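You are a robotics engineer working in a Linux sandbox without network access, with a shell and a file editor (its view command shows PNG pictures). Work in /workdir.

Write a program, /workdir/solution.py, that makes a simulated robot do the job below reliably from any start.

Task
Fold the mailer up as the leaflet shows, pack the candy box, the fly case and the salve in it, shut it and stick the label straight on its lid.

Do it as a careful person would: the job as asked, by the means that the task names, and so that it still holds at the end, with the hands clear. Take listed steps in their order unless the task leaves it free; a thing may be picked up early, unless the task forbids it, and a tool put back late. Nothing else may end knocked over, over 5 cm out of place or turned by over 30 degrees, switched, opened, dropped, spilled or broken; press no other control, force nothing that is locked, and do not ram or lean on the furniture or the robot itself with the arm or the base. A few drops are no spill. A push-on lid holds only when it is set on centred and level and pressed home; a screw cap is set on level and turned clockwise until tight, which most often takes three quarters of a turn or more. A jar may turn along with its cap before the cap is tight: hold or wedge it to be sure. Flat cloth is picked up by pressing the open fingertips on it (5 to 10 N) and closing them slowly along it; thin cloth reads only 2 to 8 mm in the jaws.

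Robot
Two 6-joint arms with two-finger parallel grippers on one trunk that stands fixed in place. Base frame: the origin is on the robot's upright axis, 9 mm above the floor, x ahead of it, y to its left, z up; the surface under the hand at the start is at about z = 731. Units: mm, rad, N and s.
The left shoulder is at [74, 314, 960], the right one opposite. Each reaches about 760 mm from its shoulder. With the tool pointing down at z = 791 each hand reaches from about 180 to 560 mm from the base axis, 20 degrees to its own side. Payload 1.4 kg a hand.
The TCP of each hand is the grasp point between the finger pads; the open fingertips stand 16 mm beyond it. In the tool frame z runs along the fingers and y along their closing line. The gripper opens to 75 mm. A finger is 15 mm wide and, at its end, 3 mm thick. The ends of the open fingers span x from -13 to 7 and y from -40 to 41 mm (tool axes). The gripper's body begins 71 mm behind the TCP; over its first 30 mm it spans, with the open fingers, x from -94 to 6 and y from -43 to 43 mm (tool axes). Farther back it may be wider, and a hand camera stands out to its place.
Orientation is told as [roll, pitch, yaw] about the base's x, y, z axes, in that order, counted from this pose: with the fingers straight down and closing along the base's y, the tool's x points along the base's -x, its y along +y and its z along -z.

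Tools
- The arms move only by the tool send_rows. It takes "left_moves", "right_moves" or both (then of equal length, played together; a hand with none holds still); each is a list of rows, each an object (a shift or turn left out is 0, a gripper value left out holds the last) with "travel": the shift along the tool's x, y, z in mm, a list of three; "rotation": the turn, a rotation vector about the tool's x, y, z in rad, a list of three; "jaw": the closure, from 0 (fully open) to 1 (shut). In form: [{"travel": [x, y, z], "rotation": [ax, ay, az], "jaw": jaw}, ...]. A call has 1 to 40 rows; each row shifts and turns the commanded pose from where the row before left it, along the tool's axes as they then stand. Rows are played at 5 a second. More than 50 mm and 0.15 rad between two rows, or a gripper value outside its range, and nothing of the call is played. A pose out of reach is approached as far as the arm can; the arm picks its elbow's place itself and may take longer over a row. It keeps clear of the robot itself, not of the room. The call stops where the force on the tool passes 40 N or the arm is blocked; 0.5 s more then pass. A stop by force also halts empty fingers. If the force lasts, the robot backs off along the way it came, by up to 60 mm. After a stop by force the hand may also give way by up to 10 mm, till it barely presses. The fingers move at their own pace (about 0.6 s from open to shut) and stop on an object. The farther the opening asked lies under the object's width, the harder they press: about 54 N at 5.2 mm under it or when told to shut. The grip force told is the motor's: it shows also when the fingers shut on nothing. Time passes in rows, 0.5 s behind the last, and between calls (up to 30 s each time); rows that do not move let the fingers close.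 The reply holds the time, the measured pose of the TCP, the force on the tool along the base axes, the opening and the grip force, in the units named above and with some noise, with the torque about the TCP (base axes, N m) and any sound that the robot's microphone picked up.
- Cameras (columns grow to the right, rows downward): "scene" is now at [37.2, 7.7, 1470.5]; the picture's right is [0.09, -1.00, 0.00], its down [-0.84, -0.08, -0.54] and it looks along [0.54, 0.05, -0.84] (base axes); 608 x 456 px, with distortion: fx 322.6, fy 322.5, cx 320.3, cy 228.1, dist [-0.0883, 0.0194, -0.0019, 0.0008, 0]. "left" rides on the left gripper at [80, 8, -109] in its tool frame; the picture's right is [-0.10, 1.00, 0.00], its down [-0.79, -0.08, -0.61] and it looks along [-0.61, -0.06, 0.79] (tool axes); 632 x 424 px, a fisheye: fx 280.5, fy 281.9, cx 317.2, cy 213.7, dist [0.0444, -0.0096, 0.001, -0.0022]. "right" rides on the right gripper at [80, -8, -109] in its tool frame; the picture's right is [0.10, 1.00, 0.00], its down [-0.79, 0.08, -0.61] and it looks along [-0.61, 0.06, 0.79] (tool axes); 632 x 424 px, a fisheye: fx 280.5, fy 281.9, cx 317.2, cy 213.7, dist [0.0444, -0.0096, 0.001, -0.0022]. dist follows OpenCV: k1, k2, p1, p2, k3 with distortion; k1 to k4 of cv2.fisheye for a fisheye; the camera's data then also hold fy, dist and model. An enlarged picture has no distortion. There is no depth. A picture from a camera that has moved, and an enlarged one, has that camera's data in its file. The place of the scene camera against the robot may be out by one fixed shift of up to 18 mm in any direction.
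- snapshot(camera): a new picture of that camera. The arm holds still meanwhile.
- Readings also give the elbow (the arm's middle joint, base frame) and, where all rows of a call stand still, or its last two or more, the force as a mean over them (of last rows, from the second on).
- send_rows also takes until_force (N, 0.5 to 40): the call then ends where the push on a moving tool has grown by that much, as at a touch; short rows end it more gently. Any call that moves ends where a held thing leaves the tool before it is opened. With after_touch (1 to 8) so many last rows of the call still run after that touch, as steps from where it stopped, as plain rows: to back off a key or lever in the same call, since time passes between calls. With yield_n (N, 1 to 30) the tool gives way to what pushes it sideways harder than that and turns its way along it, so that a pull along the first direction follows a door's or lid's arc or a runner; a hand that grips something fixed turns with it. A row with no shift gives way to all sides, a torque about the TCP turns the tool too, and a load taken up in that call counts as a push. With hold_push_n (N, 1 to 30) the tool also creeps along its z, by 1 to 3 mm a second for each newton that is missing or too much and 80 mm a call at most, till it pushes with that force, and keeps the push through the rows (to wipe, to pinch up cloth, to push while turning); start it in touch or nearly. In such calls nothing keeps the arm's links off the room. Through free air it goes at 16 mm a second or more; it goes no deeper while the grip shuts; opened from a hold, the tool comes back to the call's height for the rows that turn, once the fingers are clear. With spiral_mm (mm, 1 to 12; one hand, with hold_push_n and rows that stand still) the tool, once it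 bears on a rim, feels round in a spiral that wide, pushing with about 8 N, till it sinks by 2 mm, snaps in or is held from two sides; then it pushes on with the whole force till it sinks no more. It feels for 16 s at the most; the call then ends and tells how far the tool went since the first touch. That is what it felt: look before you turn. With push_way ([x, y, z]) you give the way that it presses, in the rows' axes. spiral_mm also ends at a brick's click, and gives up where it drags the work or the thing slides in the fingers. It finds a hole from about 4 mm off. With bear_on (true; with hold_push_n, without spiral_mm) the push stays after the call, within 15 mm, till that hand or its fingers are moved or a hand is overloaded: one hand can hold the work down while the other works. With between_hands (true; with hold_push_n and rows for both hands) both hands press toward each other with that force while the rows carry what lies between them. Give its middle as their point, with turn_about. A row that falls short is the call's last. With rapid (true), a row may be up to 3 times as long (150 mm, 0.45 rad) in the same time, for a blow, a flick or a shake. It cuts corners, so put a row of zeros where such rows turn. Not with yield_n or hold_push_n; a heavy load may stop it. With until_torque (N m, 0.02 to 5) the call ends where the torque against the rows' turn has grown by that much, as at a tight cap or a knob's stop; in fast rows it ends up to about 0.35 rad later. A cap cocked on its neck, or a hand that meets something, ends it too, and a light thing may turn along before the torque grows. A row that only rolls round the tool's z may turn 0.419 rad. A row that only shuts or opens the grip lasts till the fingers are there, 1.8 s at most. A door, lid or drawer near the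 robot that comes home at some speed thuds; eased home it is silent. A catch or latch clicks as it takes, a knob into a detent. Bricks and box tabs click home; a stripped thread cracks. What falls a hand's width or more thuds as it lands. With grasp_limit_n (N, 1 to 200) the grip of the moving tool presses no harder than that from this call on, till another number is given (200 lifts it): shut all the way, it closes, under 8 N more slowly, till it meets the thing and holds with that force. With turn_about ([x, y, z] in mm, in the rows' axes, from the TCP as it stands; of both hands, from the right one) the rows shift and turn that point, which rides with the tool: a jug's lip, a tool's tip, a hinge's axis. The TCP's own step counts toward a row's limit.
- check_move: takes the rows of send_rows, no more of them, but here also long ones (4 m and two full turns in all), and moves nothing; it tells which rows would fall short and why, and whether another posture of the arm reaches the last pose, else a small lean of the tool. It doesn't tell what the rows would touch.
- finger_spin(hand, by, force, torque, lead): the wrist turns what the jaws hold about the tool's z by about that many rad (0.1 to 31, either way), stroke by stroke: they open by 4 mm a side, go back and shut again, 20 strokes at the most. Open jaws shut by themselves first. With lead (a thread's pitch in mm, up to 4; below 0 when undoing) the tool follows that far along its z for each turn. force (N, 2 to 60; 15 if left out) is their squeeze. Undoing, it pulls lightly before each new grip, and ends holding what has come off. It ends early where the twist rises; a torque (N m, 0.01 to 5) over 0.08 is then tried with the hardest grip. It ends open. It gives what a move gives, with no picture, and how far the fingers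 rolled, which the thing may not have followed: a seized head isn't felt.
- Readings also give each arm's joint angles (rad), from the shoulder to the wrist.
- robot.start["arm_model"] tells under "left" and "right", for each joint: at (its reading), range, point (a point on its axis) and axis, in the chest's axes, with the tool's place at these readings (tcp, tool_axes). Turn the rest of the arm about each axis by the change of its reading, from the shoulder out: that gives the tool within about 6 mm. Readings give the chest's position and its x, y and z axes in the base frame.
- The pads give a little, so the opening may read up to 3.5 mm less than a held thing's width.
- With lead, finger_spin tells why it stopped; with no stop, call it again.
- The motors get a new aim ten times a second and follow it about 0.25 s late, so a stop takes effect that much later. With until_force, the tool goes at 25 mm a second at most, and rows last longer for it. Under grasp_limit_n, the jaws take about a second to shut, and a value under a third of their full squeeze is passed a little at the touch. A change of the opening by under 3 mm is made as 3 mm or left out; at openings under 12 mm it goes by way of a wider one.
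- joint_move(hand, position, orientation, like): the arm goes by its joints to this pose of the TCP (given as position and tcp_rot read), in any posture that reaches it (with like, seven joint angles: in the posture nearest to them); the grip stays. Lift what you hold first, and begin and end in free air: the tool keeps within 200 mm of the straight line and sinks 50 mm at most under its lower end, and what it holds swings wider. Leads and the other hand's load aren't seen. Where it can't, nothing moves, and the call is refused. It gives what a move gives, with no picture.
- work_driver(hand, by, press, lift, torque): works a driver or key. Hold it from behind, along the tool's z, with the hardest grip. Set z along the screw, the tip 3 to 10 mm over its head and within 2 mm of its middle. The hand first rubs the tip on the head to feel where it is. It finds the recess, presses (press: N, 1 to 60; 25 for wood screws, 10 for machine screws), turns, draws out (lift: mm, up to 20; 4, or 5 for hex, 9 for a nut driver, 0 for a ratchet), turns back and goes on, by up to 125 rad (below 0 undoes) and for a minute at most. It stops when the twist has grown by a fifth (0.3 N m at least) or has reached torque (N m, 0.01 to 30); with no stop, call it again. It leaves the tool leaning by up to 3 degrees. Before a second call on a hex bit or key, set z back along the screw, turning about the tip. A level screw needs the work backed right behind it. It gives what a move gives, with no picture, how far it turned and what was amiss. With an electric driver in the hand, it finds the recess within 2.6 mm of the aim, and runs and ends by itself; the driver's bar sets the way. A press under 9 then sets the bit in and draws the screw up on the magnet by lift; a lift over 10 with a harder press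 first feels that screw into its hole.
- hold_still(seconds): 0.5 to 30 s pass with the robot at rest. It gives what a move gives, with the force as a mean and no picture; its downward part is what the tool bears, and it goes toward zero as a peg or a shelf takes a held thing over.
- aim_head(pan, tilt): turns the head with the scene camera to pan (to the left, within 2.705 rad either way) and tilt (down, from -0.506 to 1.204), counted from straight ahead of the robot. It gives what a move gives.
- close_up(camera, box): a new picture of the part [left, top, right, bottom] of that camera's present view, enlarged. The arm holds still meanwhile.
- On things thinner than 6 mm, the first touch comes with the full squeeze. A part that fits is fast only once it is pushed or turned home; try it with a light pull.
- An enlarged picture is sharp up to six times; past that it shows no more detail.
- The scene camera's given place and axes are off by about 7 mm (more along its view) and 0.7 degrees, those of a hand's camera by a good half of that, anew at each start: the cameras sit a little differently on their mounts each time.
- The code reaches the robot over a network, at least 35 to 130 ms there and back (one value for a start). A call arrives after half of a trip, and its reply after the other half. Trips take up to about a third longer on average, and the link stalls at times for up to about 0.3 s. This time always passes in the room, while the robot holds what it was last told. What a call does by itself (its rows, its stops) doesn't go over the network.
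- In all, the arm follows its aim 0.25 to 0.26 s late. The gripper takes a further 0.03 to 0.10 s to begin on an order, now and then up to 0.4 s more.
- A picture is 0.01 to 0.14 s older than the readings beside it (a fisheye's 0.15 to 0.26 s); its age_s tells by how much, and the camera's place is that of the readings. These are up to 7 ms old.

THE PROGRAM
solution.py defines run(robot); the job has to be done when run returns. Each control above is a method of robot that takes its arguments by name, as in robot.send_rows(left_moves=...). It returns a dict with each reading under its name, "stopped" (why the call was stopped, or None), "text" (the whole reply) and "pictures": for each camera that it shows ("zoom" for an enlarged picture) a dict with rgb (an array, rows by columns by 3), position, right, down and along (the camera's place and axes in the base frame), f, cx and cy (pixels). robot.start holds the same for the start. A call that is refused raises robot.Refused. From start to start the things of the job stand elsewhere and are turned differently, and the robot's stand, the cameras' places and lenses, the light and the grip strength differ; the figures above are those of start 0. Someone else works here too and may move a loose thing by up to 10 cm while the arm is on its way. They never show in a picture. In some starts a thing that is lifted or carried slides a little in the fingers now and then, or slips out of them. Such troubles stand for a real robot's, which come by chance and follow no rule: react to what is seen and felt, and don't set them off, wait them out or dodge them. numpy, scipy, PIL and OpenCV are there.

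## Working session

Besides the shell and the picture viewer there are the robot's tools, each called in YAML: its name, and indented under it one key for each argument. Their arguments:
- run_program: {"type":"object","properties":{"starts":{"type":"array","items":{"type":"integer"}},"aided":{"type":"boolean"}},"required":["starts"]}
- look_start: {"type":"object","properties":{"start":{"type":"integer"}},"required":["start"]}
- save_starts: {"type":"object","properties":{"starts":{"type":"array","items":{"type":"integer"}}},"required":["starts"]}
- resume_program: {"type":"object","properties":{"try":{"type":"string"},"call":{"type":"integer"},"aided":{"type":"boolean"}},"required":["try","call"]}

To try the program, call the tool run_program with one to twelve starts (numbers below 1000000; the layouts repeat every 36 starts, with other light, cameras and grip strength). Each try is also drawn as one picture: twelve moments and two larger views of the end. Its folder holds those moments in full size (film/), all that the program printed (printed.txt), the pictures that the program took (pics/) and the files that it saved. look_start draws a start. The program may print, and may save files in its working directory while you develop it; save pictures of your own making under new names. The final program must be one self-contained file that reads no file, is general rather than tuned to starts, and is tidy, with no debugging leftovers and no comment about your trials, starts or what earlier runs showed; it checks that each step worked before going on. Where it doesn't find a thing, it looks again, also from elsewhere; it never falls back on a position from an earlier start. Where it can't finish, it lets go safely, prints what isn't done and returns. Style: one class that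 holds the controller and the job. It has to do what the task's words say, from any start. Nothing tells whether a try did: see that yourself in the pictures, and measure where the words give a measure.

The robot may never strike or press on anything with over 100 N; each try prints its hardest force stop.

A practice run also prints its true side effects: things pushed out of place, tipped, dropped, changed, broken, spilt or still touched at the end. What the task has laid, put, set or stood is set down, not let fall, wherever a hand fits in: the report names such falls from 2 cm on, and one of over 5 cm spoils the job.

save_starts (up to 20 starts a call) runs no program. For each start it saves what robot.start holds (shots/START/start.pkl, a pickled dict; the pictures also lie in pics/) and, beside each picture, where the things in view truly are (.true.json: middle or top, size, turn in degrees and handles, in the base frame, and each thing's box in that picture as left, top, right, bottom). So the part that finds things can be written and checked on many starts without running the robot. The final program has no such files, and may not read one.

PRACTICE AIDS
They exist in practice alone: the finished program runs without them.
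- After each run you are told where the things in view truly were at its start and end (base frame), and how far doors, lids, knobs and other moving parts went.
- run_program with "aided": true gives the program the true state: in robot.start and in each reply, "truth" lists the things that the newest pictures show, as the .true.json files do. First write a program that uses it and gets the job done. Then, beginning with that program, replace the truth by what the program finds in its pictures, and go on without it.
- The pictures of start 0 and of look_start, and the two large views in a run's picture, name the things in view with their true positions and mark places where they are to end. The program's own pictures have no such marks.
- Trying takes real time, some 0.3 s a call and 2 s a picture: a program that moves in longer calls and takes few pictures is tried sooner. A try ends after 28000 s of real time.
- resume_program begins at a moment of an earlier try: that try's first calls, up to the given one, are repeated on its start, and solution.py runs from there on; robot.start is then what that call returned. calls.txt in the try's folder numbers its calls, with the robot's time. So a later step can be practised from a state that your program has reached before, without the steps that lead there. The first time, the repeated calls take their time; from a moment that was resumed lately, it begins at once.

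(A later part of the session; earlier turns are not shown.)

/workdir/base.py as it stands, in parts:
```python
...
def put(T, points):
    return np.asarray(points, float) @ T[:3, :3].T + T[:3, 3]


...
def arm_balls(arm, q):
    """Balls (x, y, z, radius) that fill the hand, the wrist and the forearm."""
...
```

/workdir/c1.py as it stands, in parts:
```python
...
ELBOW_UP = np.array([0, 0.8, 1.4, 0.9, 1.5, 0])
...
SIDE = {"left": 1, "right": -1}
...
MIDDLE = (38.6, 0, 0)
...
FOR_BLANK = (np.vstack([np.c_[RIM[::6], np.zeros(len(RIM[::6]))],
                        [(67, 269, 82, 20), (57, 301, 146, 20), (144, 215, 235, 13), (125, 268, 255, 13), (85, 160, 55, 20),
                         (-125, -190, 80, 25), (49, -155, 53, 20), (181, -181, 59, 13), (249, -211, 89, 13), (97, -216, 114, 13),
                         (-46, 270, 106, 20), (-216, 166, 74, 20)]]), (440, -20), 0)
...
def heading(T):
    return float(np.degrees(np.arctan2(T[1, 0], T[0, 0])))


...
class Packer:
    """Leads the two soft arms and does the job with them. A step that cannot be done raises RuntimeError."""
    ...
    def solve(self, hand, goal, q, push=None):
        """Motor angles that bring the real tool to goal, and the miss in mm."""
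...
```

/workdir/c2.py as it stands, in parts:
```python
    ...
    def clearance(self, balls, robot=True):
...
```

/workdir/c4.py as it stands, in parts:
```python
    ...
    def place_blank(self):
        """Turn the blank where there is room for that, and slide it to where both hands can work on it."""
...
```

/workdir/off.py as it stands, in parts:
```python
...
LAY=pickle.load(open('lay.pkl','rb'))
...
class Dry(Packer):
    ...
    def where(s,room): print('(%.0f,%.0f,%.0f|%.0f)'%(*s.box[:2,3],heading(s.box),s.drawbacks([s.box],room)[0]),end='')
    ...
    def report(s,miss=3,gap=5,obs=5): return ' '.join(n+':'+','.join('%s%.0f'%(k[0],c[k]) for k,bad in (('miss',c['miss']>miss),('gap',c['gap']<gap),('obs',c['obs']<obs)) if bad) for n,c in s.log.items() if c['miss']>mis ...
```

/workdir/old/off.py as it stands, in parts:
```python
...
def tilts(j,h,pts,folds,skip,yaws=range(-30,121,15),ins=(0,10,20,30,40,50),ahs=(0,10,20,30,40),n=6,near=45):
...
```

```bash
cd /workdir && cat c4.py
```

```text
    # Making room

    def drawbacks(self, places, needs):
        """How badly each of these frames of the mailer suits work with these needs."""
        room, least, angle = needs
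        balls = np.array([np.c_[put(T, room[:, :3]), room[:, 3]] for T in places])
        centres = np.array([T[:3, 3] for T in places])
        stretch = np.max([np.linalg.norm((centres - self.arm[h]["point"][0])[:, :2], axis=1) for h in HANDS], 0)
        lacks = [25 - self.clearance(balls), 105 - put(inv(self.table), centres)[:, 0], *0.3 * (least - centres[:, :2]).T,
                 0.2 * (stretch - 500), [abs(heading(T) - angle) for T in places]]
        return np.linalg.norm(np.maximum(lacks, 0), axis=0)

    def best_place(self, needs):
        places = [frame([x, y, self.box[2, 3]], turn(UP, needs[2] + a))
                  for x in range(380, 485, 8) for y in range(-200, 241, 8) for a in (-12, -6, 0, 6)]
        return places[np.argmin(self.drawbacks(places, needs))]

    def slide(self, goal):
        """One stroke of two fingertips that takes the flat blank toward a frame."""
        start = put(self.box, MIDDLE)
        shift, angle = put(goal, MIDDLE) - start, np.clip(heading(inv(self.box) @ goal), -45, 45)
        places = [frame(t * shift) @ about(start, UP, t * angle) @ self.box for t in (0, 0.1, 0.4, 0.7, 1)]
        self.work = frame(start + shift / 2 + 1.5 * UP)
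        tracks, tilts = {}, {}

        def merit(hand, track, tilt):
            room = min(15, *(self.room(hand, self.pose(hand, p, tilt)) for p in track[::2]))
            return track[:, 1].min() + 5 * room - 15 * SLIDE_TILTS.index(tilt)
        for h in HANDS:
            ways = np.stack([put(inv(self.work) @ T, SPOTS) for T in places], 1) * [1, SIDE[h], 1]
            choices = [(track, tilt) for track in ways if track[:, 1].mean() > 60 for tilt in SLIDE_TILTS]
            tracks[h], tilts[h] = max(choices, key=lambda choice: merit(h, *choice))
        self.rub(tracks, tilts)
        self.box = places[-1]

    def place_blank(self):
        """Turn the blank where there is room for that, and slide it to where both hands can work on it."""
        goal = self.best_place(FOR_BLANK)
        route, start = [goal], put(self.box, MIDDLE)
        if abs(heading(inv(self.box) @ goal)) > 40:
            spots = start + np.mgrid[-120:121:10, -120:121:10, :1].reshape(3, -1).T
            gaps = self.clearance(np.c_[spots, np.full(len(spots), 230)][:, None], robot=False)
            lacks = [15 - gaps, 150 - put(inv(self.table), spots)[:, 0], 350 - spots[:, 0], 0.1 * np.linalg.norm(spots - start, axis=1)]
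            spot = spots[np.linalg.norm(np.maximum(lacks, 0), axis=0).argmin()]
            route = [frame(spot, T[:3, :3]) @ inv(frame(MIDDLE)) for T in (self.box, goal)] + route
        middles = [T @ frame(MIDDLE) for T in [self.box] + route]
        swept = np.vstack([put(between(A, B, t), RIM[::4] - MIDDLE) for A, B in zip(middles, middles[1:]) for t in steps(0, 1, 0.05)])
        for name in GOODS:
            for _ in range(3):
                thing = self.find(name)
                if np.abs(put(inv(thing), swept)[:, :2] / (np.array(PATCHES[name][0]) / 2 + 15)).max(1).min() > 1:
                    break
                self.attempt({}, self.drag, name, thing, swept)
        for stop in route:
            for _ in range(6):
                if np.linalg.norm(put(stop, RIM) - put(self.box, RIM), axis=1).max() > 18:
                    self.attempt({}, self.slide, stop)
        if self.drawbacks([self.box], FOR_BLANK)[0] > self.drawbacks([goal], FOR_BLANK)[0] + 30:
            raise RuntimeError("the blank does not slide to its place")

    def shift(self, goal):
        """Take the mailer by its finished left side and slide it to a frame."""
        grip, tilt = (-22, 90, 42), (0, 0, 38)
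        self.come("left", [(-45, 120, 130), (-30, 90, 75), grip], tilt, jaw=36)
        self.go("left", grip, tilt, jaw=0, rest=4, grasp_limit_n=18)
        self.box = self.work = goal
        self.go("left", grip, tilt, speed=60)
        self.go("left", grip, tilt, jaw=30, rest=2, grasp_limit_n=200)

    def place_box(self, needs):
        goal = self.best_place(needs)
        for _ in range(2):
            if np.subtract(*self.drawbacks([self.box, goal], needs)) > 7:
                self.attempt({}, self.shift, goal)

    def drag(self, name, thing, taken):
        """Drag a thing with a fingertip to the nearest handy spot that is clear of the other things and of these points."""
        start, others = thing[:3, 3], [self.find(other)[:3, 3] for other in GOODS if other != name and other not in self.packed]
        shifts = np.mgrid[-240:241:20, -240:241:20, :1].reshape(3, -1).T
        shifts = shifts[np.linalg.norm(shifts, axis=1) > 25]
        spots, way = start + shifts, start + np.array([0.35, 0.7, 1])[:, None] * shifts[:, None]
        on_table, from_leaflet = put(inv(self.table), spots), put(inv(self.leaflet), spots)
        lacks = [70 - on_table[:, 0], from_leaflet[:, 1] - 340, 0.3 * (np.abs(spots[:, 0] - 400) - 90), 80 - cKDTree(taken).query(spots)[0],
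                 55 - self.clearance(np.dstack([way, 0 * way[..., 0]]), robot=False), 0.1 * np.linalg.norm(shifts, axis=1)]
        lacks += [0.5 * ((70, 70, 105) - np.linalg.norm(way - other, axis=2)).max(1) for other in others]
        shifts = shifts[np.linalg.norm(np.maximum(lacks, 0), axis=0).argsort()[:200]]
        shift = next((s for s in shifts if self.grip_on(name, frame(s) @ thing, 28) is not None), shifts[0])
        self.work = frame([*start[:2], self.box[2, 3] + 15.5])
        tilts = [(yaw, inward, ahead) for yaw in (0, 50, 100, 140) for inward in (0, -20, 20) for ahead in (0, -20, 20, 35)]
        paths = {tilt: [self.pose("left", p, tilt) for p in (110 * UP, -10 * UP, shift)] for tilt in tilts}
        tilts.sort(key=lambda tilt: np.abs(tilt).sum() / 50 - min(30, *(self.room("left", pose) for pose in paths[tilt][1:])))
        tilt = next((tilt for tilt in tilts if self.reaches("left", paths[tilt])), tilts[0])
        self.note('drag', name, start[:2], shift[:2], tilt)
        self.rub({"left": np.outer([0, 0.1, 0.6, 1], shift)}, {"left": tilt})

    # Packing

    def grip_on(self, name, thing, margin=15):
        """The left hand's best grip across a thing that lies on the table, or None if there is no room for one."""
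        foot = frame([*thing[:2, 3], self.box[2, 3] - 1.5], thing[:3, :3])
        grips = [foot @ frame(axes=turn(UP, a)) @ GRIP for a in range(0, 360, 30 if name == "salve" else 180)]
        grips.sort(key=lambda G: abs(heading(G @ frame(axes=DOWN)) + 40))
        for grip in grips:
            path = [frame(z * UP) @ grip for z in (80, 40, 0)]
            if all(self.room("left", pose) > margin for pose in path) and self.reaches("left", path):
                return grip
        return None

    def pack(self, name, thing):
        """Pick a thing up, after a last look from close by, and set it down in the mailer."""
        width, place = GOODS[name]
        for _ in range(3):
            self.move({"left": frame(80 * UP) @ self.grip_on(name, thing)}, 200, {"left": 75}, rest=1)
            seen = self.patch_near(self.hand_view("left"), name, thing[:3, 3], 160)
            before, thing = thing, thing if seen is None else seen
            self.note('hand sees', name, seen is not None, (thing - before)[:2, 3], round(heading(thing) - heading(before)))
            if self.grip_on(name, thing) is None:
                return
            if np.linalg.norm((thing - before)[:3, 3]) < 15:
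                break
        grip = self.grip_on(name, frame(thing[:3, 3], (before if name == "salve" else thing)[:3, :3]))
        self.move({"left": frame(25 * UP) @ grip}, 120, {"left": width + 24})
        self.settle("left")
        self.move({"left": grip}, 50)
        self.move({}, jaw={"left": 0}, rest=4, grasp_limit_n=12)
        rest = self.box @ frame(place + 0.13 * width * UP, turn(UP, -90) @ turn([1, 0, 0], 15)) @ GRIP

        def above(*offsets):
            return [frame(self.box[:3, :3] @ offset) @ rest for offset in offsets]
        for path in ([frame(45 * UP) @ grip], above((-35, 165 - place[1], 85 - place[2]), (-22, 0, 80 - place[2]), (-4, 0, 20))):
            if abs(self.opening("left") - width) > 8:
                self.move({"left": self.goal["left"] if self.opening("left") < 8 else grip}, 100)
                return self.move({}, jaw={"left": 75}, rest=3, grasp_limit_n=200)
            self.move({"left": path}, 150)
        self.settle("left")
        self.move({"left": rest}, 40, push={"left": -UP})
        self.move({}, jaw={"left": width + 12}, rest=3, grasp_limit_n=200)
        self.move({"left": above((-18, 0, 70), (-50, 60, 120))}, 150)

    def pack_all(self):
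        self.packing = True
        for name, (_, place) in GOODS.items():
            for count in range(1, 9):
                thing = self.find(name)
                if count % 3 == 0 or self.grip_on(name, thing) is None:
                    self.attempt({}, self.drag, name, thing, put(self.box, RIM[RIM_PANEL == 0]))
                    continue
                self.attempt({}, self.pack, name, thing)
                seen = self.patch_near(self.look(self.box[:3, 3], 90), name, self.box[:3, 3], 100, place[2] + 1.5, 20)
                if seen is not None and np.all(np.abs(put(inv(self.box), seen[:3, 3])[:2]) < (30, 60)):
                    self.packed.append(name)
                    break
            else:
                raise RuntimeError(f"the {name} does not get into the mailer")
        self.packing = False

    # Shutting

    def clamp(self, hand):
        """Hold the mailer down by a side."""
        self.come(hand, [(-40, 150, 120), (-30, 92, 75), (-18, 90, 43)], CLAMP_TILT, jaw=40)
        self.go(hand, (-18, 90, 43), CLAMP_TILT, jaw=0, rest=4, grasp_limit_n=18)
        self.go(hand, (-18, 90, 43), CLAMP_TILT, push=-14 * UP)

    def unclamp(self, hand):
        self.go(hand, (-18, 90, 43), CLAMP_TILT)
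        self.go(hand, (-18, 90, 43), CLAMP_TILT, jaw=30, rest=2, grasp_limit_n=200)
        self.go(hand, [(-30, 92, 75), (-45, 170, 130)], [CLAMP_TILT, (0, 0, 30)])

    def fold_wing(self, hand):
        def arc(e):
            c, s = np.cos(np.radians(e)), np.sin(np.radians(e))
            return np.array([55 - 35 * s + 5 * c, 82.2 + 35 * c + 8 * s, 108])

        def tilt(e):
            return 90, 50, np.interp(e, [0, 60], [5, 20])
        self.clamp(OTHER[hand])
        self.come(hand, [(20, 180, 150), (78, 160, 140), (75, 117, 108)], tilt(0))
        self.bend(hand, arc, [0, 20, 40, 60], tilt, 1, 6)
        self.bend(hand, arc, [75, 90, 105, 125, 145, 160], tilt, 3, 8)
        self.wait(6)
        self.go(hand, [(15, 55, 110), (-6, 80, 112), (-10, 150, 150)], tilt(150))
        self.unclamp(OTHER[hand])

    def fold_tuck(self):
        """Pinch the tuck flap's right end; bearing down on the mailer, fold first the flap and then the lid with it."""
        def grip(lid, tuck, out=0.0):
            folded = about([53, 0, 58], [0, -1, 0], lid) @ about([53, 0, 158], [0, -1, 0], tuck)
            return self.box @ folded @ inv(self.box) @ self.pose("right", (53, 54 + out, 202), (90, 87 - 0.2 * out, 0), CORNER)
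        lid, tuck = self.folds["lid"] + self.folds["back"] - 90, self.folds["tuck"]
        self.move({"right": grip(lid, tuck, 70)}, 220, {"right": 44})
        self.move({"right": grip(lid, tuck)}, 80)
        self.settle("right")
        self.move({}, jaw={"right": 0}, rest=3)
        self.move({"right": [grip(lid, tuck)] + [grip(0, t) for t in steps(tuck, 114)]}, 80, push={"right": -6 * UP}, rest=12)
        self.move({"right": [grip(a, 102 - a) for a in (10, 22, 34)]}, 80, push={"right": np.outer([-4.5, -3.5, -2.8], UP)})
        self.move({"right": grip(18, 62)}, 80)
        self.move({}, jaw={"right": 30}, rest=2)
        self.move({"right": grip(18, 60, 70)}, 100)

    def steer_tuck(self):
        """One fingertip on the lid and one on the tuck flap steer the flap in; the right hand backs the mailer."""
        back = (90, 52, 0)

        def fork(a, t, push, backing=0.0, up=0.0, speed=70):
            lid = about([52, 0, 58], [0, -1, 0], a)
            near = put(lid @ about([52, 0, 157.5], [0, -1, 0], t), (54, 12, 197.5))
            ahead, _, rise = (put(lid, (54, 12, 138)) - near) * (1, 1, 2**0.5)
            jaw = np.hypot(ahead, rise)
            pose = self.pose("left", near + up * UP, (90 + np.degrees(np.arctan2(rise, ahead)), 45, 0), (7, -jaw / 2, TIP))
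            self.move({"left": pose}, speed, {"left": jaw}, {"left": push, "right": (-backing, 0, 0)})
            return near[0] - self.tip("left", (7, -jaw / 2, TIP))[0]
        lid, tuck = self.folds["lid"] + self.folds["back"] - 90, self.folds["tuck"]
        self.come("right", [(20, 170, 150), (70, 130, 130), (72, 108, 92)], back)
        self.go("left", (-40, 110, 220), (60, 35, 10), speed=220)
        fork(lid, tuck, 0 * UP, up=25, speed=120)
        self.settle("left")
        for a, t, push in ((lid + 3, tuck, (0, 0, -0.5)), (36, 68, (0, 0, -1.5)), (47, 75, (1, 0, -2))):
            fork(max(a, lid), max(t, tuck), push)
        if self.tool("left")[2, 3] > self.goal["left"][2, 3] + 30:
            raise RuntimeError("the lid does not come down")
        self.go("right", [(70, 40, 84), (68, -8, 42)], back)
        self.go("right", (60, -8, 42), back, speed=30)
        force = 1.8
        for a, t in ((50, 87), (50, 98), (51, 108), (54, 112), (66, 110)):
            lag = fork(a, t, (force, 0, -2), max(0, force - 1.2)) + max(self.tip("right")[0] - 62, 0)
            force = np.clip(force + 0.8 * lag / sum(self.give(h, (1, 0, 0)) for h in HANDS), 0, 5)
        self.move({"left": self.pose("left", (-20, -10, 78), (105, 45, 0), FAR_TIP), "right": self.pose("right", (75, 30, 60), back)},
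                  60, {"left": 44}, {"left": -4 * UP})
        self.go("right", [(65, 50, 110), (30, 190, 140)], back)

    def shut_lid(self):
        tilt = (85, 35, 0)
        if self.folds["lid"] < 64:
            self.steer_tuck()
        else:
            self.come("left", [(-30, 60, 170), (-25, 0, 115)], tilt, FAR_TIP, 44)
        self.go("left", (-28, 0, 60), tilt, FAR_TIP, 40, -8 * UP)
        self.wait(10 if self.tip("left", FAR_TIP)[2] < 68 else 0.5)
        self.go("left", [(-28, 0, 68), (-70, 20, 110), (-70, 200, 140)], tilt, FAR_TIP)

    def shut(self):
        for _ in range(4):
            if self.folds["lid"] < 25:
                for hand, needs in zip(HANDS, (FOR_LEFT, FOR_RIGHT)):
                    if self.folds[hand + " wing"] < 82:
                        self.place_box(needs)
                        self.achieve(hand + " wing", 82, {hand + " wing": 95}, self.fold_wing, hand)
                self.place_box(FOR_RIGHT)
                self.achieve("tuck", 50, {"tuck": 60, "lid": 14}, self.fold_tuck)
            self.attempt(SHUT, self.shut_lid)
            if self.folds["lid"] > 84:
                return
        raise RuntimeError("the lid does not shut")

    # The label

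    @staticmethod
    def label_grip(side, swing, label, forth=0.0, up=0.0, ahead=55):
        """The right hand's pinch on the near end of a label: its camera to one side, its fingers swung to the left."""
        spot = frame((-22 - swing / 18, -swing / 6, 0), turn(UP, swing))
        return label @ spot @ frame([forth, 0, up], lean(90 * side, 0, ahead)) @ frame([2, 0, -TIP])

    def plan_label(self):
        """The side and swing of a pinch that the wrist can make at both ends, and by how much the mailer has to be turned for it."""
        def ease(side, swing, angle):
            lid = self.box @ frame(axes=turn(UP, angle - 3)) @ frame(LABEL_PLACE)
            places = (self.feeder, -33, 7), (self.feeder, 0, 6), (self.feeder, 20, 85), (lid, 6, 35)
            room = min(12, *(self.room("right", self.label_grip(side, swing, *place)) for place in places))
            return room + side / 2 - swing / 8 - angle / 3
        return max(product((1, -1), range(0, 76, 15), (0, 10, 20, 30)), key=lambda choice: ease(*choice))

    def turn_box(self, angle):
        """Turn the shut mailer with a fingertip on each side."""
        self.work = self.box @ frame(60 * UP)
        tracks = {h: np.array([turn(UP, t * angle * SIDE[h]) @ (0, 80, 0) for t in (0, 0.1, 0.5, 1)]) for h in HANDS}
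        self.rub(tracks, dict.fromkeys(HANDS, SLIDE_TILTS[0]))
        self.box = self.box @ frame(axes=turn(UP, angle))

    def stick_label(self, side, swing):
        """Peel the label off its feeder, lay it on the lid from its far end on, and let go once it is pinned."""
        def grip(label, *where):
            return self.label_grip(side, swing, label, *where)

        def sloping(slope, ahead, more=0.0):
            length = put(inv(grip(np.eye(4), 0, 0, 90)), (37.5, 30, 0))[2] - TIP + 4
            return grip(target, length * (1 - np.cos(np.radians(slope))) - 4, length * np.sin(np.radians(slope)) + more, ahead)
        self.work = target = self.box @ frame(LABEL_PLACE)
        self.move({"right": grip(self.feeder, -30, 80)}, 200, {"right": 30})
        self.move({"right": grip(self.feeder, -33, 7)}, 120)
        self.settle("right")
        self.move({"right": grip(self.feeder, 0, 6)}, 50)
        self.settle("right")
        self.move({}, jaw={"right": 0}, rest=3)
        self.move({"right": [grip(self.feeder @ frame(peel)) for peel in ((4, 0, 22), (17, 0, 45), (22, 0, 85))]}, 30)
        self.move({"right": sloping(35, 55, 45)}, 120)
        self.go("left", (10, 80, 50), (90, 55, 5), speed=200, jaw=0)
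        self.move({"right": sloping(35, 55, 8)}, 50)
        self.settle("right")
        self.move({"right": [sloping(*way) for way in ((35, 55), (25, 60), (14, 65), (5, 67))]}, 30)
        self.dab(15, 0)
        lower = frame([0, -10 * side, 0])
        self.move({"right": grip(target, -4, 5, 67) @ lower}, 30, {"right": 20}, rest=2)
        self.move({"right": [grip(target, -24, 4, 66) @ lower, grip(target, -42, 7, 62) @ lower]}, 20)
        self.move({"right": grip(target, -40, 60)}, 120)
        self.go("left", [(15, 0, 8), (5, 60, 60)], DAB_TILT, CORNER)

    def dab(self, x, y):
        self.go("left", [(x, y + 5, 22), (x, y, 8)], DAB_TILT, CORNER, jaw=0)
        self.go("left", (x, y, -2), DAB_TILT, CORNER, 30, -6 * UP, rest=3)

    def smooth_label(self, label):
        self.work = frame(label[:3, 3], self.box[:3, :3])
        self.go("left", (0, 60, 70), DAB_TILT, CORNER, 220)
        for x, y in ((0, 0), (-27, 0), (-28, 20), (0, 21), (28, 20), (28, -20), (0, -21), (-28, -20)):
            self.dab(x, y)
            self.go("left", (x, y, 12), DAB_TILT, CORNER, 60)

    def label_on_lid(self):
        top = put(self.box, 60 * UP)
        return self.patch_near(self.look(top, 90), "label", top, 130, -13.5)

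    def label(self):
        for count in range(6):
            self.feeder = self.find("label")
            side, swing, angle = self.plan_label()
            self.note('label by', str(side), swing, angle)
            if angle and count < 3:
                self.attempt(SHUT, self.turn_box, angle)
                continue
            self.attempt(SHUT, self.stick_label, side, swing)
            label = self.label_on_lid()
            if label is not None:
                break
        else:
            raise RuntimeError("the label does not get onto the lid")
        skew = heading(inv(self.box) @ label)
        self.note("label", put(inv(self.box), label[:3, 3]), round(skew, 1))
        self.attempt(SHUT, self.smooth_label, label)
        self.achieve("lid", 84, SHUT, self.shut_lid)
        if abs(skew) > 8:
            raise RuntimeError("the label sticks askew")

    # The whole job

    def prepare(self):
        self.find_blank()
        self.find_room()
        for hand in HANDS:
            if not any(self.calibrate(hand) for _ in range(3)):
                raise RuntimeError(f"the {hand} hand's camera does not make out the blank")
        self.recentre()
        self.find_room()
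        self.feeder = self.find("label")
        self.place_blank()

    def fold_up(self):
        self.fold_walls()
        self.fold_side("left")
        self.place_box(FOR_EARS)
        self.fold_side("right")

    def do_job(self):
        stages = {"laying the blank ready": self.prepare, "folding it up": self.fold_up, "packing": self.pack_all,
                  "shutting the lid": self.shut, "sticking the label on": self.label}
        try:
            for name in list(stages):
                stages[name]()
                del stages[name]
        except (RuntimeError, self.robot.Refused) as trouble:
            print(f"Stopped, as {trouble}. Not done: {', '.join(stages)}.")
            with suppress(RuntimeError, self.robot.Refused):
                self.let_go()
                self.withdraw()
        else:
            print("The mailer is folded, packed, shut and labelled.")


def run(robot):
    Packer(robot).do_job()
```

```bash
cd /workdir && cat off.py && cat all.py && cat mk.py && cat e.py && cat lg.sh && cat sub.py && ls runs | tail -20
```

```text
import os,pickle,glob,sys,itertools,time
FILES='base card vis track things c1 c2 c3 c4'.split()
def source(): return ''.join(open(f+'.py').read()+('' if f[0]=='c' and f!='card' else '\n\n') for f in FILES)
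exec(compile(source(),'SRC','exec'))
np.set_printoptions(precision=1,suppress=True,linewidth=200)
from scipy.spatial import cKDTree
LONG={'F':'front','B':'back','lid':'lid','tuck':'tuck',**{a+k:b+' '+v for a,b in (('L','left'),('R','right')) for k,v in dict(fe='front ear',be='back ear',w='wing',o='outer',t='top',i='inner').items()}}
SH={v:k for k,v in LONG.items()}
LAY=pickle.load(open('lay.pkl','rb'))
START=pickle.load(open('shots/0/start.pkl','rb'))
class Rb:
    start=START; Refused=KeyError
    def __getattr__(s,k): return lambda **kw: START
class Dry(Packer):
    "records per step: worst reach miss, arm-arm gap, obstacle gap, balls in box frame"
    def __init__(s,x=440,y=0,a=0,lay=None,z=741):
        Packer.__init__(s,Rb()); s.log={}; s.lay=lay; s.begin('init'); s.move(PARK); s.adrift=False
        if lay is not None:
            l=LAY[lay]; t=l['T']['label']; s.leaflet=l['leaf']; s.table=l['E']; s.feeder=frame(t['centre'],turn(UP,t['yaw']+90)); z=l['box'][2,3]
        s.box=s.work=frame([x,y,z],turn(UP,a)); s.log={}
    def begin(s,n): s.cur=s.log.setdefault(n,dict(miss=0,gap=99,obs=99,balls=[],rows=0))
    def note(s,*a):
        if a[0]=='drag': print(a[1][0],a[2].round(),a[3],end='')
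        if a[0]=='label by': s.lab='%s%d:%.0f'%(a[1][0],*a[2:])
    def find(s,n):
        t=LAY[s.lay]['T'][n]; return s.__dict__.setdefault('moved',{}).get(n,frame(t['centre'],turn(UP,t['yaw']+90*(n=='label'))))
    def drag(s,n,thing,taken):
        Packer.drag(s,n,thing,taken); s.moved[n]=frame(put(s.goal['left'],END)-60*UP,thing[:3,:3])
    def look(s,*a): return None
    def hand_view(s,h): return 1
    def patch_near(s,pic,n,p,*a): return s.find(n) if pic else frame(p)
    def pack(s,n,t): s.w=GOODS[n][0]; Packer.pack(s,n,t)
    def opening(s,h): return s.__dict__.get('w',1)
    def place_box(s,room): Packer.place_box(s,room); s.where(room)
    def where(s,room): print('(%.0f,%.0f,%.0f|%.0f)'%(*s.box[:2,3],heading(s.box),s.drawbacks([s.box],room)[0]),end='')
    def aim(s,h): return (s.q[h],s.goal[h],s.push[h])
    def play(s,plan,jaw,rest=0,**k):
        c=s.cur; n=len(next(iter(plan.values()))); c['rows']+=n+3+rest
        B={h:arm_balls(s.arm[h],s.q[h]) for h in HANDS}
        f=sys._getframe()
        while f.f_code.co_name in('play','move','go','come','sweep','bend','press','hold'): f=f.f_back
        for i in range(n-1,-1,-2):
            for h in plan:
                q,g,p=plan[h][i]; B[h]=b=arm_balls(s.arm[h],q); D=inv(g)@true_tool(s.arm[h],q,p)
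                m=np.hypot(np.linalg.norm(D[:3,3]),57*np.linalg.norm(rotvec(D))); o=s.clearance(b)
                if m>c['miss']: c['miss']=m; c['miss@']=(h[0],f.f_lineno)
                if o<c['obs']: c['obs']=o; c['obs@']=(h[0],f.f_lineno)
                c['balls'].append(np.c_[put(inv(s.box),b[:,:3]),b[:,3]])
            g=ball_gap(*B.values())
            if g<c['gap']: c['gap']=g; c['gap@']=f.f_lineno
    def bend(s,hand,place,angles,tilt,*a,**k): s.sweep(hand,place,angles,tilt); s.cur['rows']+=3*len(angles)
    def settle(s,*a): pass
    def reaches(s,*a): return True
    def anchor(s): pass
    def tool(s,h): return s.goal[h]
    def attempt(s,e,step,*a):
        s.begin(step.__name__+''.join(str(x)[0] for x in a if not isinstance(x,np.ndarray))); Packer.attempt(s,e,step,*a); s.clicks=1
    def survey(s,e): s.folds.update(e)
    def wait(s,t): s.cur['rows']+=5*t
    def report(s,miss=3,gap=5,obs=5): return ' '.join(n+':'+','.join('%s%.0f'%(k[0],c[k]) for k,bad in (('miss',c['miss']>miss),('gap',c['gap']<gap),('obs',c['obs']<obs)) if bad) for n,c in s.log.items() if c['miss']>miss or c['gap']<gap or c['obs']<obs)
exec(open('off.py').read())
for s in map(int,sys.argv[1:]):
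    j=Dry(lay=s); j.box=LAY[s]['box']; print(s,end=' ')
    try:
        j.place_blank(); j.where(FOR_BLANK); j.fold_up(); j.pack_all(); j.shut()
    except RuntimeError as e: print(e,end=' ')
    print('',*[n for n in j.log if 'drag' in n],j.__dict__.get('lab'),j.report(5,5,5),'%.0fs'%sum(c['rows']/5 for c in j.log.values()))
import sys,base64,glob,pickle,os,zlib
# mk.py [exp.py] [run call] | mk.py final
FILES='base card vis track things c1 c2 c3 c4'.split()
src=''.join(open(f+'.py').read()+('' if f[0]=='c' and f!='card' else '\n\n') for f in FILES)
st=[]
if sys.argv[1:]==['final']: open('solution.py','w').write(src); sys.exit()
for r,c in zip(sys.argv[2::2],sys.argv[3::2]):
    f=glob.glob('runs/%s/%03d_*.state'%(r,int(c)))[0]
    st+=[base64.b64encode(zlib.compress(open(f,'rb').read())).decode()]; print('resume',f)
open('solution.py','w').write(src+open('dev.py').read()+(open(sys.argv[1]).read() if len(sys.argv)>1 else '')+f'\nSTATE={st!r}\n')
compile(open('solution.py').read(),'s','exec')
def exp(j): j.prepare()
#!/bin/bash
# lg.sh run start [from call] [to call]: compact log
grep -v -e '^ *$' -e 'stops so far' runs/$1_start$2/printed.txt | sed -e 's/ | err \(-\?[0-2]\),\(-\?[0-2]\),-\?[01]\.[0-9]//' -e 's/ [0-9]*s / /' -e 's/hand out of reach, approached as far as the arm can: row [0-9]* //' -e 's/  ! \([0-9]*\) heard: /!\1 /' | awk -v a=${3:-0} -v b=${4:-99999} '/^\[/{n=substr($1,2)+0} n>=a&&n<=b' | cut -c1-170
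def sub(f,*pairs):
    s=open(f).read()
    for a,b in zip(pairs[::2],pairs[1::2]):
        assert s.count(a)==1,(f,a,s.count(a))
        s=s.replace(a,b)
    open(f,'w').write(s)
def method(f,name,text):
    import re
    s=open(f).read()
    m=re.search(r'^( *)def %s\(.*?(?=\n\n+\1\S|\n\n\n|\n*\Z)'%name,s,re.S|re.M)
    open(f,'w').write(s[:m.start()]+text.strip('\n')+s[m.end():])
084_start22
084_start26
084_start28
084_start33
084_start5
084_start7
085_start1
086_start0
086_start11
086_start12
086_start18
086_start2
086_start20
086_start23
086_start24
086_start26
086_start28
086_start3
086_start5
087_start28
```

```bash
cd /workdir && cat dev.py && sed -n 60,191p base.py
```

```text
import pickle, time, base64, traceback, zlib, sys
from PIL import Image
np.set_printoptions(precision=1,suppress=True,linewidth=200)
SHORT={'mailer front wall':'F','mailer back wall':'B','mailer lid':'lid','mailer tuck flap':'tuck'}
for _a,_b in (('left','L'),('right','R')):
    SHORT.update({f'mailer {_a} front ear':_b+'fe',f'mailer {_a} back ear':_b+'be',f'mailer {_a} outer wall':_b+'o',f'mailer {_a} wall top':_b+'t',f'mailer {_a} inner wall':_b+'i',f'mailer {_a} lid wing':_b+'w'})
LONG={'F':'front','B':'back','lid':'lid','tuck':'tuck',**{a+k:b+' '+v for a,b in (('L','left'),('R','right')) for k,v in dict(fe='front ear',be='back ear',w='wing',o='outer',t='top',i='inner').items()}}
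class Quit(Exception): pass
class Count:
    def __init__(s,robot,n): s.r=robot; s.n=n; s.start=s.last=robot.start; s.Refused=robot.Refused
    def __getattr__(s,k):
        def f(**kw):
            s.n+=1
            try: s.last=getattr(s.r,k)(**kw)
            except s.Refused as e: print('  REFUSED',s.n,k,str(e)[:200]); raise
            if s.last.get('stopped'): print('  STOP',s.n,[f.name+':%d'%f.lineno for f in traceback.extract_stack()[-6:-2]],s.last['stopped'][:120])
            for l in s.last.get('text','').split('\n') if k in('send_rows','hold_still','joint_move') else ():
                if not l.startswith(('left_','right_','left joints','right joints','clock','chest','head','stopped','truth','stops so')): print('  !',s.n,l[:200])
            return s.last
        return f
class Dev(Packer):
    def note(s,*a): print('  #',*a)
    def save(s,name):
        d={k:v for k,v in s.__dict__.items() if k not in('robot','pic')}
        d['state']={k:v for k,v in s.state.items() if k!='pictures'}
        d['scene']={k:v for k,v in s.scene.items() if k not in('green',)}; d['scene']['rgb']=np.zeros((456,608,0),np.uint8); d['n']=s.robot.n
        pickle.dump(d,open('%03d_%s.state'%(s.robot.n,name),'wb'))
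    def look(s,*a):
        s.pic=Packer.look(s,*a); s.truth={t['name']:t for t in s.robot.last.get('truth',[])}; return s.pic
    def keep(s,tag,**more):
        p={k:v for k,v in s.pic.items() if k not in('green','rgb')}; name='v_%03d_%s'%(s.robot.n,tag)
        Image.fromarray(s.pic['rgb']).save(name+'.png'); pickle.dump(dict(pic=p,truth=s.truth,**more),open(name+'.pkl','wb'))
    def tell(s,est=True):
        old=s.__dict__.setdefault('told',{}); out=[]; m=s.truth.get('mailer')
        for k,v in SHORT.items():
            e=s.folds[LONG[v]]; t=s.truth[k]['now'] if k in s.truth else None
            if t is None:
                if est and abs(e-old.get(v+'e',0))>6: out.append('%s~%.0f'%(v,e)); old[v+'e']=e
            elif abs(t-old.get(v,0))>1.5 or (est and abs(e-t)>9): out.append('%s=%.0f'%(v,t)+est*('~%.0f'%e)); old[v]=t; old[v+'e']=e
        if m:
            T=frame([*m['centre'][:2],0],turn(UP,m['yaw']+90))
            if not hasattr(s,'W'): s.W=s.box@inv(T)
            D=inv(s.W@T)@s.box; out.append('| err %.0f,%.0f,%.1f'%(*D[:2,3],heading(D))+(' tilt%.0f'%m['tilt'])*(m['tilt']>1))
        return ' '.join(out)+est*(' at %.0f,%.0f,%.0f'%(*s.box[:2,3],heading(s.box)))
    def survey(s,expected):
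        before=dict(box=s.box,folds=dict(s.folds),expected=expected,locked=set(s.locked)); tag=s.__dict__.pop('tag','look')
        try: Packer.survey(s,expected)
        finally:
            s.keep(tag,before=before,box=s.box,folds=s.folds); print('[%d %s] %.0fs'%(s.robot.n,tag,s.robot.last.get('clock',s.state['clock'])),s.tell())
        s.save(tag)
        if tag in STOP_AT: raise Quit(tag)
    def attempt(s,expected,step,*a):
        s.tag=step.__name__+''.join('_'+str(x)[0] for x in a if not isinstance(x,np.ndarray)); Packer.attempt(s,expected,step,*a)
    def see(s,tag,r=130,at=(20,0,50)):
        s.look(put(s.box,at),r); s.keep(tag); print('  <%d %s>'%(s.robot.n,tag),s.tell(False))
    def cam(s,h,tag):
        Image.fromarray(s.robot.snapshot(camera=h)['pictures'][h]['rgb']).save('v_%03d_%s.png'%(s.robot.n,tag))
    def rep(s,h,tag='',off=(0,0,16)):
        m=np.array([1,SIDE[h],1]); f=lambda v:','.join('%.0f'%x for x in v*m); t=put(inv(s.work)@s.tool(h),off)
        return ' '.join([tag+h[0].upper(),f(t),'e',f(t-put(inv(s.work)@s.goal[h],off)),'F',f(np.array(s.state[h+'_wrist_force'])),'w%.1f'%s.state[h+'_gripper_width']])
    def play(s,plan,*a,**k):
        Packer.play(s,plan,*a,**k)
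        f=sys._getframe()
        while f.f_code.co_name in('play','move','go','come','sweep','bend','press','hold'): f=f.f_back
        t={t['name']:t for t in s.state.get('truth',[])}; old=s.__dict__.setdefault('told2',{}); new={v:t[k]['now'] for k,v in SHORT.items() if k in t}
        if 'mailer' in t: new.update(zip(('x','y','z','yaw','tilt'),(*t['mailer']['centre'],t['mailer']['yaw']+90,t['mailer']['tilt'])))
        new={k:v for k,v in new.items() if abs(v-old.get(k,0))>1.4}; old.update(new)
        open('trace.txt','a').write('%d %s:%d %s | %s\n'%(s.robot.n,f.f_code.co_name,f.f_lineno-f.f_code.co_firstlineno,'  '.join(s.rep(h) for h in plan),' '.join('%s=%.0f'%kv for kv in new.items())))
STOP_AT=()
def run(robot):
    if STATE:
        j=Dev(Count(robot,0)) if 'arm_model' in robot.start else Dev.__new__(Dev)
        j.__dict__.update(min((pickle.loads(zlib.decompress(base64.b64decode(x))) for x in STATE),key=lambda d:abs(d['state']['clock']-robot.start['clock'])+np.abs(np.subtract(d['state']['left_position'],robot.start['left_position'])).sum())); j.robot=Count(robot,j.n)
    else: j=Dev(Count(robot,0))
    try: exp(j)
    except Exception as e: print('EXC',repr(e),[(f.name,f.lineno) for f in traceback.extract_tb(e.__traceback__)][1:])
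    print(' '*3000)
def exp(j): j.do_job()
def camera_frame(pic):
    return frame(pic["position"], Rot.from_matrix(np.array([pic["right"], pic["down"], pic["along"]]).T).as_matrix())


def project(pic, points):
    """Pixels of points that are given in the camera's frame."""
    x, y, z = np.moveaxis(np.asarray(points, float), -1, 0)
    k = pic.get("dist")
    if pic.get("model") == "fisheye":
        r = np.maximum(np.hypot(x, y), 1e-9)
        a = np.minimum(np.arctan2(r, z), 1.5)
        s = a * (1 + k[0] * a**2 + k[1] * a**4 + k[2] * a**6 + k[3] * a**8) / r
        u, v = x * s, y * s
    else:
        u, v = x / np.maximum(z, 1.0), y / np.maximum(z, 1.0)
        if k is not None:
            q = u * u + v * v
            s = 1 + k[0] * q + k[1] * q * q + k[4] * q**3
            u, v = (u * s + 2 * k[2] * u * v + k[3] * (q + 2 * u * u),
                    v * s + k[2] * (q + 2 * v * v) + 2 * k[3] * u * v)
    return np.stack([pic["cx"] + pic["f"] * u, pic["cy"] + pic.get("fy", pic["f"]) * v], -1)


def rays(pic, pixels):
    """Unit rays in the camera's frame through pixels."""
    p = np.asarray(pixels, float).reshape(-1, 1, 2)
    K = np.array([[pic["f"], 0, pic["cx"]], [0, pic.get("fy", pic["f"]), pic["cy"]], [0, 0, 1]])
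    k = np.array(pic.get("dist", np.zeros(5)), float)
    undo = cv2.fisheye.undistortPoints if pic.get("model") == "fisheye" else cv2.undistortPoints
    return unit(np.c_[undo(p, K, k)[:, 0], np.ones(len(p))])


def sample(image, pixels):
    p = np.asarray(pixels, np.float32)
    out = cv2.remap(image, p.reshape(-1, p.shape[-2], 2), None, cv2.INTER_LINEAR)
    return out.reshape(p.shape[:-1] + image.shape[2:])


JOINTS = [0, 1, 3, 4, 5, 6]
STRAIGHTEST_ELBOW = 0.5


def arm_model(start, hand):
    m = start["arm_model"][hand]
    chest = np.array(start["chest position"])
    limits = np.array(m["range"])[JOINTS]
    limits[2, 0] = STRAIGHTEST_ELBOW
    return dict(error=np.zeros((5, 6)), at=np.array(m["at"])[JOINTS], range=limits,
                point=np.array(m["point"])[JOINTS] + chest, axis=unit(np.array(m["axis"])[JOINTS]),
                tool=frame(m["tcp"] + chest, Rot.from_matrix(np.array(m["tool_axes"]).T).as_matrix()))


def forward(arm, q):
    """The tool's frame, its Jacobian and the joints' places."""
    T = np.eye(4)
    axes, points = [], []
    for p, a, angle in zip(arm["point"], arm["axis"], q - arm["at"]):
        axes.append(T[:3, :3] @ a)
        points.append(put(T, p))
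        R = cv2.Rodrigues(a * angle)[0]
        T = T @ frame(p - R @ p, R)
    T = T @ arm["tool"]
    axes, points = np.array(axes), np.array(points)
    return T, np.vstack([np.cross(axes, T[:3, 3] - points).T, axes.T]), points


def weight_torques(T, J, points):
    """About what the arm's own weight puts on each joint, in N m."""
    masses = [(1, 1.5, points[1:3].mean(0)), (2, 1.0, points[2:4].mean(0)), (3, 0.45, points[4]),
              (4, 0.4, points[5]), (5, 0.7, put(T, [-40, 0, -90]))]
    torques = np.zeros(6)
    for last, mass, centre in masses:
        lever = centre - points
        torques[:last + 1] += 0.0098 * mass * (J[4] * lever[:, 0] - J[3] * lever[:, 1])[:last + 1]
    return torques


FLEX = np.array([1.5, 1.0, 1.5, 5, 5, 5]) / 1000
PLAY = 0.003


def true_tool(arm, q, push=None, error=None):
    """Where the tool really is at the motor angles q: base, joint zeros, sag and play corrected."""
    e = arm["error"] if error is None else error
    T, J, points = forward(arm, q)
    g = weight_torques(T, J, points)
    q = q + e[1] + e[2] * g + e[3] * np.tanh(g / 0.1)
    if push is not None:
        load = -J[:3].T @ push / 1000
        q = q + FLEX * load + PLAY * (np.tanh((g + load) / 0.1) - np.tanh(g / 0.1))
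    return small(e[0]) @ forward(arm, q)[0]


def inverse(arm, goal, q):
    """Joint angles near q for a tool frame, and by how much they miss it. Short of reach, the tool leans."""
    weight = np.array([1, 1, 1, 30, 30, 30.0])
    low, high = arm["range"].T
    for _ in range(40):
        T, J, _ = forward(arm, q)
        miss = weight * np.r_[goal[:3, 3] - T[:3, 3], cv2.Rodrigues(goal[:3, :3] @ T[:3, :3].T)[0].ravel()]
        J = J * weight[:, None]
        for _ in range(2):
            step = np.linalg.solve(J.T @ J + 2 * np.eye(6), J.T @ miss)
            J = J * np.where(step > 0, q < high, q > low)
        q = np.clip(q + step * min(1, 0.4 / (np.abs(step).max() + 1e-9)), low, high)
        if np.abs(step).max() < 0.001:
            break
    return q, float(np.linalg.norm(miss))


def string(a, b, radius, count):
    return np.c_[np.linspace(a, b, count), np.full(count, radius)]


HAND_BALLS = np.vstack([string([-44, 0, -100], [-44, 0, -166], 33, 4), string([-10, 0, -118], [65, 0, -118], 8, 6),
                        [[86, 0, -118, 20]], string([-3, 0, 8], [-8, 0, -60], 9, 6), string([-3, 0, 8], [-78, 0, -62], 9, 8)]
                       + [string([x, -33, -78], [x, 33, -78], 13, 4) for x in (-4, -30, -58, -84)])


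def arm_balls(arm, q):
    """Balls (x, y, z, radius) that fill the hand, the wrist and the forearm."""
    T, J, points = forward(arm, q)
    hub = put(T, [-44, 0, -166])
    out = unit(points[4] - hub)
    balls = np.vstack([np.c_[put(T, HAND_BALLS[:, :3]), HAND_BALLS[:, 3]], string(points[2], points[3], 45, 7),
                       string(hub + 40 * out, hub + 72 * out, 36, 2), string(points[3], hub + 40 * out, 38, 3)])
    balls[:, :3] = put(true_tool(arm, q) @ inv(T), balls[:, :3])
    return balls


def ball_gap(a, b):
    return float((np.linalg.norm(a[:, None, :3] - b[None, :, :3], axis=2) - a[:, None, 3] - b[None, :, 3]).min())
```

```bash
cd /workdir && ./lg.sh 087 28; cat > /tmp/s.py <<'E'
exec(open('off.py').read())
class D(Dry):
    def rub(s,tracks,tilts):
        out=[]
        for h,t in tracks.items():
            r=[]
            for p in t[::2]:
                pose=s.pose(h,p,tilts[h]); q,miss=s.solve(h,pose,ELBOW_UP); b=arm_balls(s.arm[h],q)
                r.append('%.0f/%.0f'%(s.clearance(b[np.linalg.norm(b[:,:3]-pose[:3,3],axis=1)>35]),miss))
            out.append('%s %s->%s %s %s'%(h[0],put(s.work,t[0]*[1,SIDE[h],1])[:2].round(),put(s.work,t[-1]*[1,SIDE[h],1])[:2].round(),tilts[h],' '.join(r)))
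        print('\n   ',' | '.join(out),end='')
        Packer.rub(s,tracks,tilts)
for n in map(int,sys.argv[1:]):
    j=D(lay=n); j.box=LAY[n]['box']; print('\n',n,put(j.box,MIDDLE),heading(j.box),'feeder',j.feeder[:3,3],heading(j.feeder),'leaf',j.leaflet[:2,3],end=' ')
    try: j.place_blank(); j.where(FOR_BLANK)
    except RuntimeError as e: print(e)
    print(j.report())
E
python3 /tmp/s.py 28 5 12 18 20 22 24 32
```

```text
[39 look] at 521,35,117
  # left cal 10 [-2.3 -0.6  1.3 -0.8] 0.50 0.2
[71 look] at 521,35,117
  # right cal 9 [-0.4 -0.1  0.9 -0.8] 0.46 0.1
  # recentre [-18.4  -5.8 -16.2] [-18.2  -8.6  -5.8]
[90 slide] at 589,8,118
[100 slide] at 583,7,83
[110 slide] at 587,20,58
[121 slide] at 596,55,39
[131 slide] at 592,52,29
[141 slide] at 573,44,24
[151 slide] at 565,43,16
[161 slide] at 441,66,13
[171 slide] at 420,70,8

 28 [485.5  60.4 737. ] 117.0 feeder [ 399. -206.  811.] -29.999999999999996 leaf [525.8 293.2] c [338. 345.] [-20  20]
    l [338. 345.]->[318. 365.] (0, 0, 0) 63/0 61/0
    l [335. 125.]->[405. 115.] (50, 25, 12) 73/0 100/0 114/0 | r [439. -94.]->[ 509. -104.] (10, 10, 0) 9/0 19/0 33/0
    l [405. 115.]->[495. 203.] (50, 25, 12) 114/0 87/0 15/0 | r [ 509. -104.]->[413. -26.] (10, 10, 0) 33/0 31/0 55/0
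    l [461. 122.]->[540. 168.] (50, 25, 12) 112/0 75/0 45/0 | r [626. -95.]->[ 502. -102.] (50, 25, 12) -4/3 -16/0 -16/0
    l [540. 168.]->[583. 166.] (50, 25, 12) 45/0 36/0 16/0 | r [ 502. -102.]->[451. -73.] (10, 10, 0) 33/0 31/0 33/0
    l [504. 174.]->[407. 207.] (50, 25, 12) 44/0 42/0 64/0 | r [530. -81.]->[433. -47.] (10, 22, 8) 12/0 11/0 24/0(420,80,6|20)slide:m7,o-17

 5 [382.8  12.4 744. ] 172.0 feeder [ 475. -306.  818.] 31.0 leaf [620.1 226.7] s [400. 273.] [-20  40]
    l [400. 273.]->[380. 313.] (0, 0, 0) 97/0 112/0
    l [439. 134.]->[459. 134.] (50, 25, 12) 119/0 120/0 111/0 | r [ 403. -120.]->[ 423. -120.] (50, 25, 12) 70/0 66/0 60/0
    l [292. 134.]->[411. 177.] (50, 25, 12) 30/0 73/0 116/0 | r [ 503. -115.]->[ 384. -148.] (50, 25, 12) 18/0 23/0 56/0
    l [411. 177.]->[524. 123.] (50, 25, 12) 116/0 95/0 64/0 | r [ 384. -148.]->[276. -88.] (50, 25, 12) 56/0 73/0 14/0
    l [316. 152.]->[441. 172.] (50, 25, 12) 54/0 98/0 114/0 | r [ 497. -119.]->[ 377. -147.] (50, 25, 12) 17/0 26/0 60/0
    l [367. 126.]->[442. 124.] (50, 25, 12) 100/0 110/0 119/0 | r [ 449. -113.]->[ 364. -116.] (50, 25, 12) 48/0 63/0 94/0
    l [364. 140.]->[444. 152.] (50, 25, 12) 99/0 110/0 117/0 | r [ 364. -116.]->[ 444. -104.] (50, 25, 12) 94/0 81/0 58/0(444,24,-0|1)

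 12 [ 338.5 -111.3  743. ] 122.0 feeder [ 237. -380.  817.] 0.0 leaf [602.6  67.2] 
    l [361.  52.]->[391.  92.] (50, 25, 12) 99/0 106/0 110/0 | r [ 305. -269.]->[ 335. -229.] (10, 10, 0) -3/0 8/0 31/0
    l [391.  92.]->[499.  28.] (50, 25, 12) 110/0 105/0 49/0 | r [ 525. -111.]->[ 451. -210.] (10, 22, 8) 149/0 103/0 39/0
    l [295.  76.]->[420.  85.] (50, 25, 12) 33/0 82/0 114/0 | r [ 451. -210.]->[ 329. -228.] (10, 22, 8) 39/0 24/0 14/0
    l [343.  45.]->[430.  30.] (50, 25, 12) 81/0 110/0 116/0 | r [ 404. -200.]->[ 304. -188.] (10, 22, 8) 47/0 40/0 22/0
    l [278.  63.]->[375.  78.] (50, 25, 12) 16/0 55/0 106/0 | r [ 470. -200.]->[ 568. -185.] (50, 25, 12) 27/0 66/0 125/0(428,-48,-12|16)slide:o-3

 18 [512.7 -60.2 739. ] -133.00000000000003 feeder [ 260. -344.  813.] 0.0 leaf [597.3  89.8] 
    l [510. 101.]->[570.  11.] (50, 25, 12) 31/0 8/0 16/0 | r [ 503. -224.]->[ 563. -314.] (50, 25, 12) 35/0 59/0 97/0
    l [570.  11.]->[457. -38.] (50, 25, 12) 16/0 55/0 128/0 | r [ 410. -171.]->[ 472. -280.] (10, 10, 0) 71/0 38/0 37/0
    l [457. -38.]->[ 411. -153.] (50, 25, 12) 128/0 128/0 106/0 | r [ 472. -280.]->[ 594. -313.] (50, 25, 12) 4/0 50/0 127/0
    l [564.  11.]->[468. -27.] (50, 25, 12) 20/0 53/0 117/0 | r [ 525. -259.]->[ 600. -266.] (50, 25, 12) 57/0 87/0 132/0
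    l [548. -19.]->[441.  79.] (50, 25, 12) 55/0 53/0 97/0 | r [ 600. -266.]->[ 494. -168.] (50, 25, 12) 132/0 90/0 26/0(428,-48,-6|11)slide:o4

 20 [439.   83.9 733. ] -99.00000000000001 feeder [ 371. -239.  806.] 13.0 leaf [462.1 303.5] c [382. 320.] [-60 160]
    l [382. 320.]->[322. 480.] (0, 20, 35) 53/0 19/0
    l [347. 217.]->[287. 207.] (50, 25, 12) 63/0 61/0 25/0 | r [523. -57.]->[463. -67.] (10, 22, 8) 37/0 33/0 11/0
    l [508. 172.]->[401. 234.] (10, 10, 0) 60/0 33/0 15/0 | r [255. -35.]->[368. -90.] (50, 25, 12) -6/0 33/0 15/0
    l [460. 180.]->[361. 206.] (50, 25, 12) 49/0 37/0 59/0 | r [312. -24.]->[400. -43.] (50, 25, 12) 50/0 50/0 16/0
    l [361. 206.]->[327. 197.] (50, 25, 12) 59/0 72/0 65/0 | r [321. -47.]->[354. -57.] (50, 25, 12) 59/0 54/0 33/0
    l [327. 197.]->[407. 175.] (50, 25, 12) 65/0 77/0 69/0 | r [275. -50.]->[354. -72.] (50, 25, 12) 13/0 45/0 29/0(420,48,6|34)slide:o-7

 22 [375.7  59.3 751. ] -156.00000000000003 feeder [ 275. -318.  824.] 11.0 leaf [531.4 180.6] 
    l [437. 209.]->[417. 159.] (50, 25, 12) 29/0 38/0 51/0 | r [303. -88.]->[ 283. -138.] (50, 25, 12) 41/0 30/0 11/0
    l [417. 159.]->[293. 158.] (50, 25, 12) 51/0 99/0 31/0 | r [ 283. -138.]->[ 408. -146.] (10, 10, 0) 19/0 31/0 55/0
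    l [502.  78.]->[411. 161.] (50, 25, 12) 38/0 15/0 57/0 | r [ 408. -146.]->[503. -63.] (10, 22, 8) 33/0 47/0 105/0
    l [411. 161.]->[287. 156.] (50, 25, 12) 57/0 96/0 25/0 | r [ 311. -149.]->[ 436. -134.] (10, 10, 0) 38/0 25/0 67/0
    l [366. 143.]->[304. 133.] (50, 25, 12) 98/0 78/0 42/0 | r [ 352. -109.]->[407. -98.] (50, 25, 12) 18/0 15/0 19/0
    l [304. 133.]->[415. 143.] (50, 25, 12) 42/0 86/0 55/0 | r [ 331. -122.]->[ 441. -111.] (10, 22, 8) 44/0 43/0 59/0(428,16,6|18)

 24 [ 453.3 -161.5  743. ] -148.00000000000003 feeder [ 425. -437.  817.] 12.0 leaf [642.4  58.1] f [572. 164.] [-40  40]
    l [572. 164.]->[532. 204.] (0, 0, 20) 35/0 62/0
    l [493.  -5.]->[483.  35.] (50, 25, 12) 103/0 101/0 101/0 | r [ 479. -277.]->[ 469. -237.] (10, 10, 0) 24/0 40/0 64/0
    l [483.  35.]->[360.  17.] (50, 25, 12) 101/0 116/0 98/0 | r [ 392. -277.]->[ 517. -268.] (10, 10, 0) 40/0 23/0 30/0
    l [360.  17.]->[286. -82.] (50, 25, 12) 98/0 60/0 25/0 | r [ 313. -221.]->[ 421. -284.] (50, 25, 12) 51/0 61/0 17/0
    l [476.  37.]->[355.  14.] (50, 25, 12) 107/0 115/0 93/0 | r [ 421. -284.]->[ 543. -252.] (10, 10, 0) 28/0 20/0 55/0
    l [434.  12.]->[405.   7.] (50, 25, 12) 118/0 116/0 114/0 | r [ 377. -237.]->[ 405. -249.] (50, 25, 12) 69/0 57/0 39/0
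    l [405.   7.]->[428. 104.] (50, 25, 12) 114/0 114/0 116/0 | r [ 405. -249.]->[ 428. -152.] (50, 25, 12) 39/0 59/0 107/0(428,-24,-0|6)slide:m3

 32 [450.3 103.  749. ] -51.0 feeder [ 483. -214.  823.] -22.0 leaf [623.3 175.2] s [510. 342.] [-20  40]
    l [510. 342.]->[490. 382.] (0, 0, 20) 86/0 102/0
    l [464. 264.]->[424. 244.] (50, 25, 12) 109/0 123/0 121/0 | r [448. -61.]->[408. -81.] (50, 25, 12) 16/0 22/0 33/0
    l [424. 244.]->[306. 207.] (50, 25, 12) 121/0 105/0 44/0 | r [348. -18.]->[438. -33.] (50, 25, 12) 86/0 83/0 46/0
    l [385. 214.]->[425. 183.] (50, 25, 12) 108/0 113/0 119/0 | r [359. -40.]->[399. -71.] (50, 25, 12) 96/0 76/0 46/0(412,56,-6|11)
```

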